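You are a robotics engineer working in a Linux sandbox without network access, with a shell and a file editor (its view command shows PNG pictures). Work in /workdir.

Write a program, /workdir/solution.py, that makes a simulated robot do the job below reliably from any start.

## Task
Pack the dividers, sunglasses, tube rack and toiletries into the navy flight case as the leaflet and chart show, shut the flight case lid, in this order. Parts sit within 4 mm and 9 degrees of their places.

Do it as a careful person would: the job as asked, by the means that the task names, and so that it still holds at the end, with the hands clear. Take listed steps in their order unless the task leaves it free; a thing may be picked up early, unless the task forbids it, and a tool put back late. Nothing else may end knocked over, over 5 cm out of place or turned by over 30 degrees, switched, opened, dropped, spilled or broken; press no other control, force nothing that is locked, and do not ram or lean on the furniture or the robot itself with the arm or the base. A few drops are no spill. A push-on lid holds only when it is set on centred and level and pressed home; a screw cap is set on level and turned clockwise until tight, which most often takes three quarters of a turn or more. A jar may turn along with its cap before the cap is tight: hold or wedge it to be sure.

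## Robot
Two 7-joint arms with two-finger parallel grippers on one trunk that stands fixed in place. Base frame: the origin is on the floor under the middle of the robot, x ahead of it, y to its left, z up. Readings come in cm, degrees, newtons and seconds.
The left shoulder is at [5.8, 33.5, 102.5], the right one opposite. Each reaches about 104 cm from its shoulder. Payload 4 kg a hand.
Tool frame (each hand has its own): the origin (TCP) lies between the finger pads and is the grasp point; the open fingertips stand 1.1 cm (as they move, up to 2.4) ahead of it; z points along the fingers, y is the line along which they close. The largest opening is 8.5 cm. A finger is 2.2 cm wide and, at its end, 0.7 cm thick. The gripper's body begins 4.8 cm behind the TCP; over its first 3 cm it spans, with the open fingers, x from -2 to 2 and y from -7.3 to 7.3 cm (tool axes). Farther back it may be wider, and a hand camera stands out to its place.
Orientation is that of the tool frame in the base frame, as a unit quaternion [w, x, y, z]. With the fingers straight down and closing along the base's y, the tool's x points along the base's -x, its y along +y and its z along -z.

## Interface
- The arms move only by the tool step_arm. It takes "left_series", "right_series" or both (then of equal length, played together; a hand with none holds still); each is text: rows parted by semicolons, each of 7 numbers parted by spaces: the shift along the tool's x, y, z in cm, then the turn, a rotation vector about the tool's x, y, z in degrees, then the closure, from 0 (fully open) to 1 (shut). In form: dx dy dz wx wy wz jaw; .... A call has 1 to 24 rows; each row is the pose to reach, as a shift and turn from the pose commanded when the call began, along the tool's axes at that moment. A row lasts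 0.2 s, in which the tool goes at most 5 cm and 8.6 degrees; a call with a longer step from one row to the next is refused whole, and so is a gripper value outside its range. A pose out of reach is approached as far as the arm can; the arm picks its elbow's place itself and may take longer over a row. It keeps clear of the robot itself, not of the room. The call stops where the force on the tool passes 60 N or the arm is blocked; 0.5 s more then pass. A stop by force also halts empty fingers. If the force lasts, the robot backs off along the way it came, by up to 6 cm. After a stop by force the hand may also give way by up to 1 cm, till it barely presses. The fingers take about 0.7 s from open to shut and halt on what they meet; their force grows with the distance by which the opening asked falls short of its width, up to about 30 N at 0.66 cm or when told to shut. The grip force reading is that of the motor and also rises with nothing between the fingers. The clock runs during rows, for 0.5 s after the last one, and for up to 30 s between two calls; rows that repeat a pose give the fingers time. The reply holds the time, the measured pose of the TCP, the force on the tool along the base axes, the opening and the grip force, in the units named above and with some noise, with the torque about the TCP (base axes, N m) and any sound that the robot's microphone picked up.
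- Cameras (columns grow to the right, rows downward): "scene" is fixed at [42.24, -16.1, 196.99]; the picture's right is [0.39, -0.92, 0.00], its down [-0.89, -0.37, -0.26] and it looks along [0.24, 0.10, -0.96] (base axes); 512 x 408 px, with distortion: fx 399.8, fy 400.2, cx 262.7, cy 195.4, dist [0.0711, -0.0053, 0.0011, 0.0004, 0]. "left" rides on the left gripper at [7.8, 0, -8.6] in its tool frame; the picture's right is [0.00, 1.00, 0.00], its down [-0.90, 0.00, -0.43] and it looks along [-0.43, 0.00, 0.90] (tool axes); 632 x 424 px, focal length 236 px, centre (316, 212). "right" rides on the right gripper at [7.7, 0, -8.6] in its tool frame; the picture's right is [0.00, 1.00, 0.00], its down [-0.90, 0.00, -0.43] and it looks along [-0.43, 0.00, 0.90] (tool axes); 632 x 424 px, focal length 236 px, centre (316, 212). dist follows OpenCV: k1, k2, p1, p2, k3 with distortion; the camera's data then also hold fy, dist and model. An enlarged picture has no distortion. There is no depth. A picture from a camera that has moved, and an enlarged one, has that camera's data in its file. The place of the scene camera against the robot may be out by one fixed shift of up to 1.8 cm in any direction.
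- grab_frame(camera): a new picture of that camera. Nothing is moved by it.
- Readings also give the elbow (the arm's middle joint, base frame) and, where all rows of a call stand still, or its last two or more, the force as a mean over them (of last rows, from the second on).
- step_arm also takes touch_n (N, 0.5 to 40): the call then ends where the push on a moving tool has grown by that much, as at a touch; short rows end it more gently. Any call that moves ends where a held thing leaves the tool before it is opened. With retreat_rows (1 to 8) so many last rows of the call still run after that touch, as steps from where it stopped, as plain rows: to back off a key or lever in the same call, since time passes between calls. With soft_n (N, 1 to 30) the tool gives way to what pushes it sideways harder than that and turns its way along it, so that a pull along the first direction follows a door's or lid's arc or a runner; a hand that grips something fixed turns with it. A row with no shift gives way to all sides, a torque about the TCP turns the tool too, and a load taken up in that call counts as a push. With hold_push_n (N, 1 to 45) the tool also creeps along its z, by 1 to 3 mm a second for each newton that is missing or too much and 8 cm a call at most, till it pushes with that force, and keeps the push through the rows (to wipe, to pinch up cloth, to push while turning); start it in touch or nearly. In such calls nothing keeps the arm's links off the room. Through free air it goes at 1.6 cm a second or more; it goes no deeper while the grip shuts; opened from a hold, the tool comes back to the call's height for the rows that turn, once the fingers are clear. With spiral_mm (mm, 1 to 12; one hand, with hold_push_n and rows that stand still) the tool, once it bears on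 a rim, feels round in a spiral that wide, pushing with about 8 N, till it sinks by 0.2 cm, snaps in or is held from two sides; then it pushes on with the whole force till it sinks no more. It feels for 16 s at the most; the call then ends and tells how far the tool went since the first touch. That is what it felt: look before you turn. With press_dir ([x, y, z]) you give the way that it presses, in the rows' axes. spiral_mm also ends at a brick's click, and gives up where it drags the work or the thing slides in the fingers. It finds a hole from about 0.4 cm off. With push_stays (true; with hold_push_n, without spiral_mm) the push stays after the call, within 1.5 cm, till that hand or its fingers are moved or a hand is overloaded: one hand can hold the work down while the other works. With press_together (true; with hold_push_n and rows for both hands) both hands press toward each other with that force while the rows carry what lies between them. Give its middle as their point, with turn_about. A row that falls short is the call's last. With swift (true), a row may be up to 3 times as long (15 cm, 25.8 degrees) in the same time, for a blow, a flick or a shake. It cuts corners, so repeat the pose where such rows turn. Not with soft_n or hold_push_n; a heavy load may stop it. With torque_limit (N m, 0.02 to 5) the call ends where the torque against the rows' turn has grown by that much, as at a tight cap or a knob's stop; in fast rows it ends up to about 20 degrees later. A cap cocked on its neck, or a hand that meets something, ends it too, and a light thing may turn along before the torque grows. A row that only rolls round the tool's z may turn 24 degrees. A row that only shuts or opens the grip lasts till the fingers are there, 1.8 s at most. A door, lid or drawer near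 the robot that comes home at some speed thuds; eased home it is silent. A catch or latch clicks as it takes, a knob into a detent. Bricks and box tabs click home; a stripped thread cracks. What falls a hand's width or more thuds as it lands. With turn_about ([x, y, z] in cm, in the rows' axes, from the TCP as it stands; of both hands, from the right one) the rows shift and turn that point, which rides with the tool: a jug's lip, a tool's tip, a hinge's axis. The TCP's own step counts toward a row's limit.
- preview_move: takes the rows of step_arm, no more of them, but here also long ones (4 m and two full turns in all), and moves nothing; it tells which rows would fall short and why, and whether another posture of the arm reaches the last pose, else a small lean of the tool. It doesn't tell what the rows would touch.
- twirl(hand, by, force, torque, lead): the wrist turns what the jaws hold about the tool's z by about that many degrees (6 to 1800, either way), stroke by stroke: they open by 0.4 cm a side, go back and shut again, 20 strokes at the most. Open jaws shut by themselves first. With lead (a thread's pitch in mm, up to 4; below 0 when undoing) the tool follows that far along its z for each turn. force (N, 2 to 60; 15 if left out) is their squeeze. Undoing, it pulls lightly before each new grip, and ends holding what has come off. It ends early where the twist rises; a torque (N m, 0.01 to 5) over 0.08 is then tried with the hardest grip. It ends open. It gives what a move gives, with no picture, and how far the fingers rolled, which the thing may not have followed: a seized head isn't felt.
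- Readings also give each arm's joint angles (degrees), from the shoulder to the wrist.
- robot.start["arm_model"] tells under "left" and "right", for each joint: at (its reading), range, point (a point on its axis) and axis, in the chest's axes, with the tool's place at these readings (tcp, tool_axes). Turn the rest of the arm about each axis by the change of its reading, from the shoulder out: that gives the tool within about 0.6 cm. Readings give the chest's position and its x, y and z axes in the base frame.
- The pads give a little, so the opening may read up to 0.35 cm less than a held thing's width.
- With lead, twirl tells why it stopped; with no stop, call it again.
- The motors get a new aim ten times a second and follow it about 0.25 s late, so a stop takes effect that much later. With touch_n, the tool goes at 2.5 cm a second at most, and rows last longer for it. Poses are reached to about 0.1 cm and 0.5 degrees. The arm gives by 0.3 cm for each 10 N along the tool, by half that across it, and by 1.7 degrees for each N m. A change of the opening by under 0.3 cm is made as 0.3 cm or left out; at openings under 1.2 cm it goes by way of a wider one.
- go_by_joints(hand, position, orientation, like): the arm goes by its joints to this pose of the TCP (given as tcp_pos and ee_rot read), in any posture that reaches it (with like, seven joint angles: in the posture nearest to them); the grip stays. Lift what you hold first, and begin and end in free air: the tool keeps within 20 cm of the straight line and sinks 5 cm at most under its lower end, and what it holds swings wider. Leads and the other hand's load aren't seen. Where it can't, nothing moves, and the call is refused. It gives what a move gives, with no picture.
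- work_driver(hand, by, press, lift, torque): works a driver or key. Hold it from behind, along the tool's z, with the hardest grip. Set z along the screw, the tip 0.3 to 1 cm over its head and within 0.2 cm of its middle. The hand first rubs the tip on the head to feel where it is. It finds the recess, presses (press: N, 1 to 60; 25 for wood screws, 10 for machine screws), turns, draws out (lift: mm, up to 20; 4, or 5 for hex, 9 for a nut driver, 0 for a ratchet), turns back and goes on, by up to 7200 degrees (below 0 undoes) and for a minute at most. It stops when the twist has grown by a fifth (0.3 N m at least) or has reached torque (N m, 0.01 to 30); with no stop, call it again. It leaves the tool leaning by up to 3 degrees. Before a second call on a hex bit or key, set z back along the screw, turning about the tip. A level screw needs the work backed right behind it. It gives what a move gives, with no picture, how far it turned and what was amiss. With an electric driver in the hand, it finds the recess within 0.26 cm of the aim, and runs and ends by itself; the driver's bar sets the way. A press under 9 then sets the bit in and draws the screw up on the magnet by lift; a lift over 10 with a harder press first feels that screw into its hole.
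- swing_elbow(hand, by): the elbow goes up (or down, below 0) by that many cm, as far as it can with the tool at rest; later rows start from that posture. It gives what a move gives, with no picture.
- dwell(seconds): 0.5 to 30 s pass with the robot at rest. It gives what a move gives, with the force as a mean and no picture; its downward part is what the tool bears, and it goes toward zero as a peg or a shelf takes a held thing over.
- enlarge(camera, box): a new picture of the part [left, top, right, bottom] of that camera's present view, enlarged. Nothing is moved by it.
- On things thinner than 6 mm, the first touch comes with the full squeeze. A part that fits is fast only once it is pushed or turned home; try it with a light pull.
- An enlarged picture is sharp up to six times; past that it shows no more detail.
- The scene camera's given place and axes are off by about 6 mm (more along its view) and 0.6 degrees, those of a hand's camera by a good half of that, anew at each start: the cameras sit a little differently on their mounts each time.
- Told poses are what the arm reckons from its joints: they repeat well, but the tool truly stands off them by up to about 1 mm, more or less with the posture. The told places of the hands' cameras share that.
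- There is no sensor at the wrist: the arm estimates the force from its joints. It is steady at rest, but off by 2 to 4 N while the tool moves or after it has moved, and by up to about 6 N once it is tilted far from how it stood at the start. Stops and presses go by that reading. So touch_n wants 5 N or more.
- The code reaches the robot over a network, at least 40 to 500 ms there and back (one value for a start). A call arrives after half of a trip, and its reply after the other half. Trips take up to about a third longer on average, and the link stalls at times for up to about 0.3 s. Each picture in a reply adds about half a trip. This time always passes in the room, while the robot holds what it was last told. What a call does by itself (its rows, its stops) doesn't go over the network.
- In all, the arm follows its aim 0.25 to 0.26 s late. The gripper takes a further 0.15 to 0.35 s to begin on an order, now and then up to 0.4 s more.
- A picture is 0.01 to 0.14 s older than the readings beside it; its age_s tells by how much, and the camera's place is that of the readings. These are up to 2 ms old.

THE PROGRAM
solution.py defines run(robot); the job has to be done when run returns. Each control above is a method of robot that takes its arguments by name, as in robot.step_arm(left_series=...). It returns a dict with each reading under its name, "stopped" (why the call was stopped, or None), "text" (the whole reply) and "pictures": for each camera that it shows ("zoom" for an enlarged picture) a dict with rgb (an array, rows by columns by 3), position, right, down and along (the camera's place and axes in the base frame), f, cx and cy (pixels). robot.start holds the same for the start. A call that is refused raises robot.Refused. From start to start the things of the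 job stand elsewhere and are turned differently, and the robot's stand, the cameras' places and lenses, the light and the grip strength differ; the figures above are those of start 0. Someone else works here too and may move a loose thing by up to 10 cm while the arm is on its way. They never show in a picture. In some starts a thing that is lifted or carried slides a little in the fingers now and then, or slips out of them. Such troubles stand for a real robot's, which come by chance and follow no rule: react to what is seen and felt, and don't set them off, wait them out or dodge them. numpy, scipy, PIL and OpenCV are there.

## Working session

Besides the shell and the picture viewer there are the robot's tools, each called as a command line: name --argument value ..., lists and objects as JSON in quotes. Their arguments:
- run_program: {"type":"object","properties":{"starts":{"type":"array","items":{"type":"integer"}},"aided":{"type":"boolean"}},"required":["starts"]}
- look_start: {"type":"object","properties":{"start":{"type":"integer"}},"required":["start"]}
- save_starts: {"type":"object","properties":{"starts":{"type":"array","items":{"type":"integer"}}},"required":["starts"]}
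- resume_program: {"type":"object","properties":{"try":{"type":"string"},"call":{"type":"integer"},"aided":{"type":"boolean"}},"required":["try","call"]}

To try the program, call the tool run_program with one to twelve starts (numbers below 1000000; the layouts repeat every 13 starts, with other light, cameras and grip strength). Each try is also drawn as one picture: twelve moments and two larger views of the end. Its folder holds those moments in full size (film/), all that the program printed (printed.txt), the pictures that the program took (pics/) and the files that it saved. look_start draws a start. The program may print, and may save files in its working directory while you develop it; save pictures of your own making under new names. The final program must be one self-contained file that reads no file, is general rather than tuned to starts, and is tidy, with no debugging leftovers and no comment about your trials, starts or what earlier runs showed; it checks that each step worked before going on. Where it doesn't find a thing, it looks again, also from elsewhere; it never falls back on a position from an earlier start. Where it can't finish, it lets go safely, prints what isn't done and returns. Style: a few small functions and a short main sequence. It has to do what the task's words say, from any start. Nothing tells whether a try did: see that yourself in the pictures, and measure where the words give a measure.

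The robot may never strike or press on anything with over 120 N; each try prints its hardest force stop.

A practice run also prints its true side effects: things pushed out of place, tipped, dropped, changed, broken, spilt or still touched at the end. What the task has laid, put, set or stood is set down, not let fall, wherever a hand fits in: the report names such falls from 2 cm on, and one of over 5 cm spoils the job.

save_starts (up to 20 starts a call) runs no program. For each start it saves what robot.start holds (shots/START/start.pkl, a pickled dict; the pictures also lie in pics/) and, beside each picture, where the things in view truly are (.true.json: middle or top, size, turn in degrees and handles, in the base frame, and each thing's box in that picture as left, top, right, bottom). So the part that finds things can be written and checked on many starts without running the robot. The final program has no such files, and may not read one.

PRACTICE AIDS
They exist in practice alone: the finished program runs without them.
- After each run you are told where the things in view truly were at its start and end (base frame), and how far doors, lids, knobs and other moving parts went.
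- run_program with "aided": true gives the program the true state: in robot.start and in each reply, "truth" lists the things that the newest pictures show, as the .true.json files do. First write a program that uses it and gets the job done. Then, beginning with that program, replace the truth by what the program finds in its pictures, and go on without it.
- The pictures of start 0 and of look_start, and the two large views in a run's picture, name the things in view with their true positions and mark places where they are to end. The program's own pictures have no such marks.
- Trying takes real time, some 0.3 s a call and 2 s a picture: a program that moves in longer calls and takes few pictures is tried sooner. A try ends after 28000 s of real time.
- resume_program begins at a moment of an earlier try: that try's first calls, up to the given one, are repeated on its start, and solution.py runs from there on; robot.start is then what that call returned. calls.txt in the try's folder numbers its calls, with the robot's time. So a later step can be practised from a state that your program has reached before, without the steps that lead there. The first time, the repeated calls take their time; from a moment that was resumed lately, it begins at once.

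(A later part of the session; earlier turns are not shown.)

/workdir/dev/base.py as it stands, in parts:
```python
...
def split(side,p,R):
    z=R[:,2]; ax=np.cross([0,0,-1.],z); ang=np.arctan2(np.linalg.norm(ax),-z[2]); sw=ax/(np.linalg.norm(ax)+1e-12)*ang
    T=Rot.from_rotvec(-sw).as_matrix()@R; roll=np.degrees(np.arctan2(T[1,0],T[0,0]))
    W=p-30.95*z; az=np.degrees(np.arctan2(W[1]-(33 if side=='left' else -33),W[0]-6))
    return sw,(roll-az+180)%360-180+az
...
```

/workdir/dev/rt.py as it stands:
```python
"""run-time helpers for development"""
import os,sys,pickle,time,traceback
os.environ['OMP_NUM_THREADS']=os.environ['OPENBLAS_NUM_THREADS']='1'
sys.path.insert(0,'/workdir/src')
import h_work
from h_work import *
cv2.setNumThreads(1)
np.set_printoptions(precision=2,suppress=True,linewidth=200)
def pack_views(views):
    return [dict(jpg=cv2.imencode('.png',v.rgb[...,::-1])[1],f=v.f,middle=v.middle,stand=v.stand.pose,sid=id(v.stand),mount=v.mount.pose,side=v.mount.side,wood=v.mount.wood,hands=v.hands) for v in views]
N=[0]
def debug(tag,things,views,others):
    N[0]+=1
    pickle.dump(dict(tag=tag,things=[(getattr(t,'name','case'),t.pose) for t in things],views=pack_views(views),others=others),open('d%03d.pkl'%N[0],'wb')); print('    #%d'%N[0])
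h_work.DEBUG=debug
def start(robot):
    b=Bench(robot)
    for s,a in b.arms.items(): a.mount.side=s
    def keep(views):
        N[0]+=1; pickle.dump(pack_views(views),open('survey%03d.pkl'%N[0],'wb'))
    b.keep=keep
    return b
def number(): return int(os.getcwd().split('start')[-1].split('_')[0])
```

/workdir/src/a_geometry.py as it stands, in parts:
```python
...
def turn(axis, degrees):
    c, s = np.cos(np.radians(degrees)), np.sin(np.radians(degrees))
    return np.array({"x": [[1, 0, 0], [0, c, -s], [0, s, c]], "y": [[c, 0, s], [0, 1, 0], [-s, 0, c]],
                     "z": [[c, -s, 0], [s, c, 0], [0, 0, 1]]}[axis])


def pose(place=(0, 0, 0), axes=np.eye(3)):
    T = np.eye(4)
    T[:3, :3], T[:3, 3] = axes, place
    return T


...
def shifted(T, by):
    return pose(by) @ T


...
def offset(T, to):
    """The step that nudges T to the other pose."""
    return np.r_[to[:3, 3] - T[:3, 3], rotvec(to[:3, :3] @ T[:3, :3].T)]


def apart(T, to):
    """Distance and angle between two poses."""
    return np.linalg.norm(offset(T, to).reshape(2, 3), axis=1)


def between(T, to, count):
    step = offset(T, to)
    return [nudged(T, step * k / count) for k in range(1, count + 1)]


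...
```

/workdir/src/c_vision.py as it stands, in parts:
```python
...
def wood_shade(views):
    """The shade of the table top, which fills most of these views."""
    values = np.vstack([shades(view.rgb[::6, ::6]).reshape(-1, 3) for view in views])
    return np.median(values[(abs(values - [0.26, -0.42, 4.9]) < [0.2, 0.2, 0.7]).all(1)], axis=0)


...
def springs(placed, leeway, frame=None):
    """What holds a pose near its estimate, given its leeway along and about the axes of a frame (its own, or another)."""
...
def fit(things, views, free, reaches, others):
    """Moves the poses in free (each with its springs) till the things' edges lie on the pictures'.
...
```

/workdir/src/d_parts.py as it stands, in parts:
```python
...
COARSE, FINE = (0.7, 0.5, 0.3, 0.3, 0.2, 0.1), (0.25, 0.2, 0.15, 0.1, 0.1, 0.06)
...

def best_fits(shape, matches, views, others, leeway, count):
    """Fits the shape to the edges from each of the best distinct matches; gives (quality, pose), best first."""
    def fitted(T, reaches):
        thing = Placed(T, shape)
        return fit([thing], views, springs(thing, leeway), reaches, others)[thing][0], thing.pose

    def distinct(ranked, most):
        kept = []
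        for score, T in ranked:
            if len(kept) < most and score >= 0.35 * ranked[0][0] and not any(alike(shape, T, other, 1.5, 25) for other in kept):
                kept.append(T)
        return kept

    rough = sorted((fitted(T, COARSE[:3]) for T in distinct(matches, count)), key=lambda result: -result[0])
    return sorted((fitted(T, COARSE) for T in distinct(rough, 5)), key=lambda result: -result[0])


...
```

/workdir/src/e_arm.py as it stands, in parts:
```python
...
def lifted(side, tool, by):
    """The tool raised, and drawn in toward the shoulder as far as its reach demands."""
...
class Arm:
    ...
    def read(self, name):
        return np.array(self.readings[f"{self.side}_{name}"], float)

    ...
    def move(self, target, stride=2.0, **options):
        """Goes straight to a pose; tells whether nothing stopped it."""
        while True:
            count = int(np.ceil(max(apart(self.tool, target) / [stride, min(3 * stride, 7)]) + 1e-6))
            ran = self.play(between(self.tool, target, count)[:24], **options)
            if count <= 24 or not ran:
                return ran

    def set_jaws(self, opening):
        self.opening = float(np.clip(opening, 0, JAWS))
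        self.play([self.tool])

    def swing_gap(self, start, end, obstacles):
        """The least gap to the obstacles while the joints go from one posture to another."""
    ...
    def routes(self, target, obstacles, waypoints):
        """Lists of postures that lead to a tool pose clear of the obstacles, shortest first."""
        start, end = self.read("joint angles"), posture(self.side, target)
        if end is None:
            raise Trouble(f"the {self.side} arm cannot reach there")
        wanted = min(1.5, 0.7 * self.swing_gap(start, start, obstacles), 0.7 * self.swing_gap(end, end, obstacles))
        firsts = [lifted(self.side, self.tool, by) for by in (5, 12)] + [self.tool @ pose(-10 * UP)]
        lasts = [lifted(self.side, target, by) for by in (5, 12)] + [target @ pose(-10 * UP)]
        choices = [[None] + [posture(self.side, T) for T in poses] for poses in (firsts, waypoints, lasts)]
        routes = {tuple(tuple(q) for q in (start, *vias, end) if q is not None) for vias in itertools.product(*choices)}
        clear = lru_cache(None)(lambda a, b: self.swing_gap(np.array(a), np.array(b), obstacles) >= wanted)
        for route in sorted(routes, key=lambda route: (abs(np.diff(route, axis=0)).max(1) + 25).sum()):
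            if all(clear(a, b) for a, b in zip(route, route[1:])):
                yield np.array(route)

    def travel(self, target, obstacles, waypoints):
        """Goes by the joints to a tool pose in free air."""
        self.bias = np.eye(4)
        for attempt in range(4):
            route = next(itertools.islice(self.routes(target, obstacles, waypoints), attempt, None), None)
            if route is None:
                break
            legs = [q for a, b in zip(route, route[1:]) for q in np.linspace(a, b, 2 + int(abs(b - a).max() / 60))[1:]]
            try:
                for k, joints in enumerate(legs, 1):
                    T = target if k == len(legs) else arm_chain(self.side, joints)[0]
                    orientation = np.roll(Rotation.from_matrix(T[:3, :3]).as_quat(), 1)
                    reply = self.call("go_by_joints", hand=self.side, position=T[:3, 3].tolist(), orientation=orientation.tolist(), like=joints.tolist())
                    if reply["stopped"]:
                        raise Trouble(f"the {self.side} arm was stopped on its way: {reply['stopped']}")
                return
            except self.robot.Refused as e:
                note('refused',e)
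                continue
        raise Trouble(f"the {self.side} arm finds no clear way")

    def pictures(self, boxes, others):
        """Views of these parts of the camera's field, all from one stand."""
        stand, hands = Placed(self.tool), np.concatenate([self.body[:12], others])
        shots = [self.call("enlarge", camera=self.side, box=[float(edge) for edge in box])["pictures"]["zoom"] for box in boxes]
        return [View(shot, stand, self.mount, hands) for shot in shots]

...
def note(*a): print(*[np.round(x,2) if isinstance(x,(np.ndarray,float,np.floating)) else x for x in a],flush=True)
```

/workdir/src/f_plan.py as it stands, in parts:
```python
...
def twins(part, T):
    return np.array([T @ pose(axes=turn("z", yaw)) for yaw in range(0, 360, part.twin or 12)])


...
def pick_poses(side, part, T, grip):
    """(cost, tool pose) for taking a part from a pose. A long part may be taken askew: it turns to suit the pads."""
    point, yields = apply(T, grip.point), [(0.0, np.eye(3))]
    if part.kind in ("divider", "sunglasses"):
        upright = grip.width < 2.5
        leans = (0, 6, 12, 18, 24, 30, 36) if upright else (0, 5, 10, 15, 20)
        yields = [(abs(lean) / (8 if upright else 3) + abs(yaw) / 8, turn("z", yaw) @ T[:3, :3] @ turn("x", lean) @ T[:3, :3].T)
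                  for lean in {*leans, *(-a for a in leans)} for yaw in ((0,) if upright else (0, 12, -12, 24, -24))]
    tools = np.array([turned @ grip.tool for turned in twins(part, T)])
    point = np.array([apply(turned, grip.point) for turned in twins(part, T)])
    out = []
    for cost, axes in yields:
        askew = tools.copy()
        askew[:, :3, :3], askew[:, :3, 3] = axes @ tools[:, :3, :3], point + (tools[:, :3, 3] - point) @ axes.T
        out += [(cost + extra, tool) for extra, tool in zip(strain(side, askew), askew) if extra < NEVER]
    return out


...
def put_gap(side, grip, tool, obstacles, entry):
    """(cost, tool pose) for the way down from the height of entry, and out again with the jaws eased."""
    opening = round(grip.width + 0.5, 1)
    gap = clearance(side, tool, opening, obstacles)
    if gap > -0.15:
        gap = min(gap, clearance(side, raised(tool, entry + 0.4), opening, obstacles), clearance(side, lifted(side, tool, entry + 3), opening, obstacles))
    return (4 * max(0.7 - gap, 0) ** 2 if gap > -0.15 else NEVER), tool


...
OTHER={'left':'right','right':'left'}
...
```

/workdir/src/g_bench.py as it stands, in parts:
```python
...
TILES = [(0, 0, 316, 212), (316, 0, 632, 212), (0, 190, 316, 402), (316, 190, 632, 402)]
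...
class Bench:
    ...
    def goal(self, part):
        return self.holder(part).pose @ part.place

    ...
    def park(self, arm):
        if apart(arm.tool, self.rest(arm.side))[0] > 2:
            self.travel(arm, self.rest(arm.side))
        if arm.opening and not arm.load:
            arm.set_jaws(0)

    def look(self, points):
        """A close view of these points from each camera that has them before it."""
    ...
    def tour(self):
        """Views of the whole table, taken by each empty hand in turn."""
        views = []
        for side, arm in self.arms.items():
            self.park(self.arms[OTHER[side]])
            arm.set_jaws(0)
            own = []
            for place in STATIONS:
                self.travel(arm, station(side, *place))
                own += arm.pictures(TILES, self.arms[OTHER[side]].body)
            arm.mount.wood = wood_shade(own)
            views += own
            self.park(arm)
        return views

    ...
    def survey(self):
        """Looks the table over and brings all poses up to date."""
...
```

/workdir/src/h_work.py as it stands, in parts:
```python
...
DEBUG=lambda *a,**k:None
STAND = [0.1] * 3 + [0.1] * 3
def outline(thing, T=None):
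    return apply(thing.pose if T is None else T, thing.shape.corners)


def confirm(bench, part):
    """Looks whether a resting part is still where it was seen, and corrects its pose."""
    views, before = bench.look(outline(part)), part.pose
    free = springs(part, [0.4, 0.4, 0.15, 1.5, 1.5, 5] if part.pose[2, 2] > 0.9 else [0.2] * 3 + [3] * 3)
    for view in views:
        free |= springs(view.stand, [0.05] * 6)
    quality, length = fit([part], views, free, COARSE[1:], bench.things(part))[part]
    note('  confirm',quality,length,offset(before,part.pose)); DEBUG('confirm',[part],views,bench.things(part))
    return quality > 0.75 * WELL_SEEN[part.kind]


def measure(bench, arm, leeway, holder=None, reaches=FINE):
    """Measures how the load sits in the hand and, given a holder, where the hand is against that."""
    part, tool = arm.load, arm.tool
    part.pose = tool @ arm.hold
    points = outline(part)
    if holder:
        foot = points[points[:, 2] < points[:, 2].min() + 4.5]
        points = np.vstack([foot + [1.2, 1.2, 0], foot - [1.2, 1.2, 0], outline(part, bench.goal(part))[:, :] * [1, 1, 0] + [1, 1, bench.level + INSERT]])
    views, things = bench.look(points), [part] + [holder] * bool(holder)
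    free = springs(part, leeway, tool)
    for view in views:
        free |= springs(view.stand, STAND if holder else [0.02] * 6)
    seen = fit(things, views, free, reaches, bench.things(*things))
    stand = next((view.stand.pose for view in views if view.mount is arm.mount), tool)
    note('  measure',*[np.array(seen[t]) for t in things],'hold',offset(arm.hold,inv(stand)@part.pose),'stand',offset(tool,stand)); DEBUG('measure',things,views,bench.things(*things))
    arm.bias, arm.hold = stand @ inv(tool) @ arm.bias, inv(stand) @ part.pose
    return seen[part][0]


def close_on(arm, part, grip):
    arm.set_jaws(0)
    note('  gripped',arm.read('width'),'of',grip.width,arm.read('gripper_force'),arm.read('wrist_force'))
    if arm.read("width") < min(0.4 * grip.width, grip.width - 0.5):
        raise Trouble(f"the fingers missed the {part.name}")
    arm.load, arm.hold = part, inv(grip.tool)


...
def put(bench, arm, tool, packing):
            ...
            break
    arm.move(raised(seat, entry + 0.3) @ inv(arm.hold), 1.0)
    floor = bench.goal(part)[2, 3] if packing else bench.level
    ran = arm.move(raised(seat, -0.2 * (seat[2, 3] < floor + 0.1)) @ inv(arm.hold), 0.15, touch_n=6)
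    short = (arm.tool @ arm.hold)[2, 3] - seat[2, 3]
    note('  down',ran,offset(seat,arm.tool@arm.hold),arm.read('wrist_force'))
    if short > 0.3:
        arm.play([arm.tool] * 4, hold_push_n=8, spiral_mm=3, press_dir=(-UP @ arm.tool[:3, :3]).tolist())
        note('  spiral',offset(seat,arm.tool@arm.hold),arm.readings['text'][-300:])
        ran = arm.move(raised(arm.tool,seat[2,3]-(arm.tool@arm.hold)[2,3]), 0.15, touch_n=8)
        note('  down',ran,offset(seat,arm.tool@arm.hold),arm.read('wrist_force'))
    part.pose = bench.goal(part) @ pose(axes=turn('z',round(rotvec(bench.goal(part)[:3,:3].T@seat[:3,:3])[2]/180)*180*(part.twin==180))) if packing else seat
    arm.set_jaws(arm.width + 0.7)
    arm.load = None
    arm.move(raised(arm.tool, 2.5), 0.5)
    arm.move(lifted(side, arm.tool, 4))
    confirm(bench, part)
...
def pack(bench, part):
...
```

View /workdir/v/a.png

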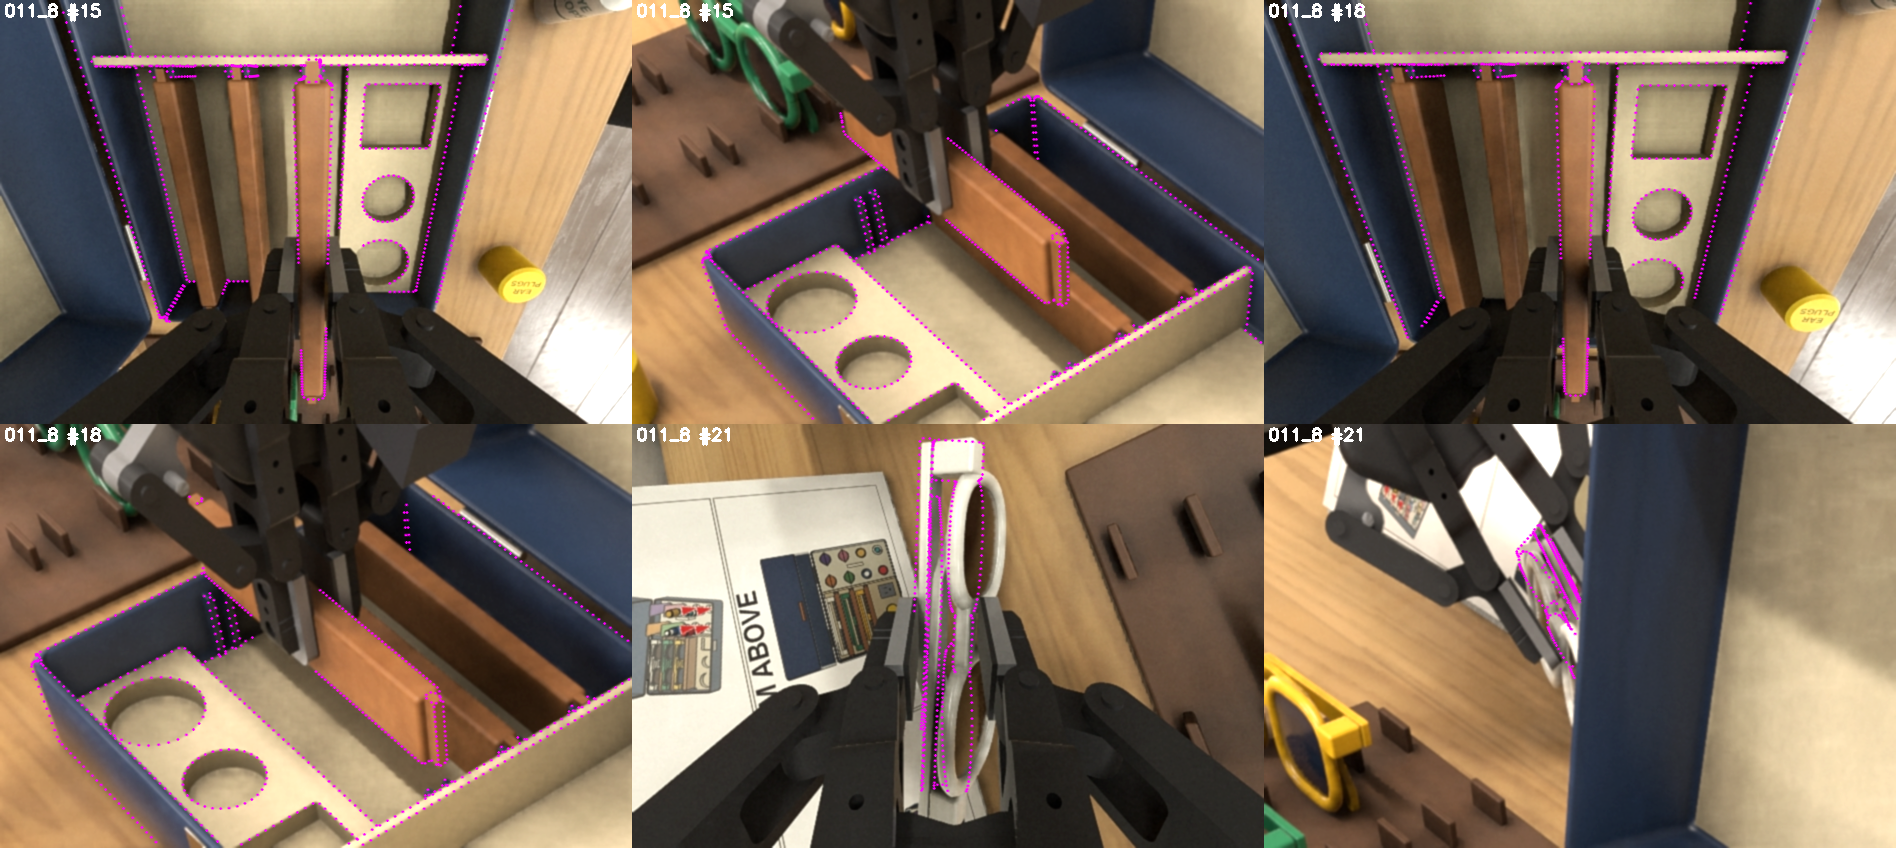

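```bash
cd /workdir/src; python - <<'E'
s=open('h_work.py').read()
a=s.index('def measure'); b=s.index('def close_on')
s=s[:a]+'''def measure(bench, arm, leeway, holder=None, reaches=FINE, guesses=()):
    """Measures how the load sits in the hand and, given a holder, where the hand is against that."""
    part, tool = arm.load, arm.tool
    part.pose = tool @ arm.hold
    points = outline(part)
    if holder:
        foot = points[points[:, 2] < points[:, 2].min() + 4.5]
        points = np.vstack([foot + [1.2, 1.2, 0], foot - [1.2, 1.2, 0], outline(part, bench.goal(part))[:, :] * [1, 1, 0] + [1, 1, bench.level + INSERT]])
    views, things = bench.look(points), [part] + [holder] * bool(holder)
    if guesses:
        part.pose = best_fits(part.shape, [(1, tool @ hold) for hold in guesses], views, bench.things(part), leeway, 99, 0, tool)[0][1]
    free = springs(part, leeway, tool)
    for view in views:
        free |= springs(view.stand, STAND if holder else [0.02] * 6)
    seen = fit(things, views, free, reaches, bench.things(*things))
    stand = next((view.stand.pose for view in views if view.mount is arm.mount), tool)
    note('  measure',*[np.array(seen[t]) for t in things],'hold',offset(arm.hold,inv(stand)@part.pose),'stand',offset(tool,stand)[:3],DEBUG('measure',things,views,bench.things(*things)))
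    arm.bias, arm.hold = stand @ inv(tool) @ arm.bias, inv(stand) @ part.pose
    return seen[part][0]


'''+s[b:]
s=s.replace("offset(before,part.pose)); DEBUG('confirm',[part],views,bench.things(part))","offset(before,part.pose),DEBUG('confirm',[part],views,bench.things(part)))")
s=s.replace('''    close_on(arm, part, grip)
    arm.move(lifted(side, arm.tool, 3), 0.6)
    measure(bench, arm, [0.5, 0.15, 0.5, 3, 6, 3], reaches=COARSE)
''','''    close_on(arm, part, grip)
    unturned = min((inv(arm.tool) @ T for T in twins(part, part.pose)), key=lambda hold: apart(hold, arm.hold)[1])
    note('  askew',apart(arm.hold,unturned))
    arm.move(lifted(side, arm.tool, 3), 0.6)
    measure(bench, arm, [0.5, 0.3, 0.5, 5, 6, 5], guesses=[arm.hold] + between(arm.hold, unturned, 1 + int(apart(arm.hold, unturned)[1] / 6)))
''')
s=s.replace("arm.readings['text'][-300:])","arm.readings['stopped'],[l for l in arm.readings['text'].split('\\n') if ': ' not in l[:26]])")
open('h_work.py','w').write(s)
s=open('d_parts.py').read()
s=s.replace("others, leeway, count):","others, leeway, count, spread=1.0, frame=None):").replace("springs(thing, leeway)","springs(thing, leeway, frame)").replace("1.5, 25)","1.5 * spread, 25 * spread)")
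open('d_parts.py','w').write(s)
s=open('e_arm.py').read()
s=s.replace('''        firsts = [lifted(self.side, self.tool, by) for by in (5, 12)] + [self.tool @ pose(-10 * UP)]
        lasts = [lifted(self.side, target, by) for by in (5, 12)] + [target @ pose(-10 * UP)]
''','''        firsts, lasts = ([lifted(self.side, T, 5), lifted(self.side, T, 12), T @ pose(-10 * UP), shifted(T, (-12, 0, 4))] for T in (self.tool, target))
''').replace('''        for route in sorted(routes''','''        self.why=(wanted,self.swing_gap(start, start, obstacles),self.swing_gap(end, end, obstacles))
        for route in sorted(routes''').replace('finds no clear way")','finds no clear way {self.why}")')
open('e_arm.py','w').write(s)
s=open('g_bench.py').read()
s=s.replace('''            arm.mount.wood = wood_shade(own)
            views += own
            self.park(arm)
''','''            arm.mount.wood = wood_shade(own)
            self.park(arm)
            views += own + arm.pictures(TILES[:2] + [(200, 70, 432, 226)], self.arms[OTHER[side]].body)
''')
open('g_bench.py','w').write(s)
s=open('f_plan.py').read()
s=s.replace('''    tools = np.array([turned @ grip.tool for turned in twins(part, T)])
    point''','''    elif part.kind == "tube" and grip.width < 2:
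        yields = [(abs(yaw) / 15, turn("z", yaw)) for yaw in (0, 15, -15, 30, -30)]
    tools = np.array([turned @ grip.tool for turned in twins(part, T)])
    point''')
s=s.replace("if gap > -0.15:","if gap > -0.4:").replace("if gap > -0.15 else","if gap > -0.4 else")
open('f_plan.py','w').write(s)
s=open('../dev/rt.py').read()
s=s.replace("; print('    #%d'%N[0])","; return '#%d'%N[0]")
open('../dev/rt.py','w').write(s)
E
cat > ../solution.py <<'E'
import sys; sys.path.insert(0,'/workdir/dev')
from rt import *
def run(robot):
    t0=time.time(); b=start(robot); k=number()%13
    with open('printed_full.txt','w') as f:
      old=sys.stdout; sys.stdout=f
      try:
        b.survey(); note('time',time.time()-t0,time.process_time())
        for p in (b.parts[:6] if k in (1,3,5,7,12,2,4) else b.parts[6:]):
            if p.pose is None: continue
            try: pack(b,p)
            except Trouble as e:
                traceback.print_exc(file=sys.stdout,limit=-2)
                for a in b.arms.values():
                    if a.load: a.set_jaws(a.width+2); a.load=None; a.move(lifted(a.side,a.tool,4))
            note('time',time.time()-t0,time.process_time(),b.arms['left'].readings['time'])
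      except Exception: traceback.print_exc(file=sys.stdout)
      sys.stdout=old
E
(sleep 100; ps aux --sort=-rss | head -8 | cut -c1-150; free -m) > /tmp/ps.txt 2>&1 &
```

```text
(no output)
```

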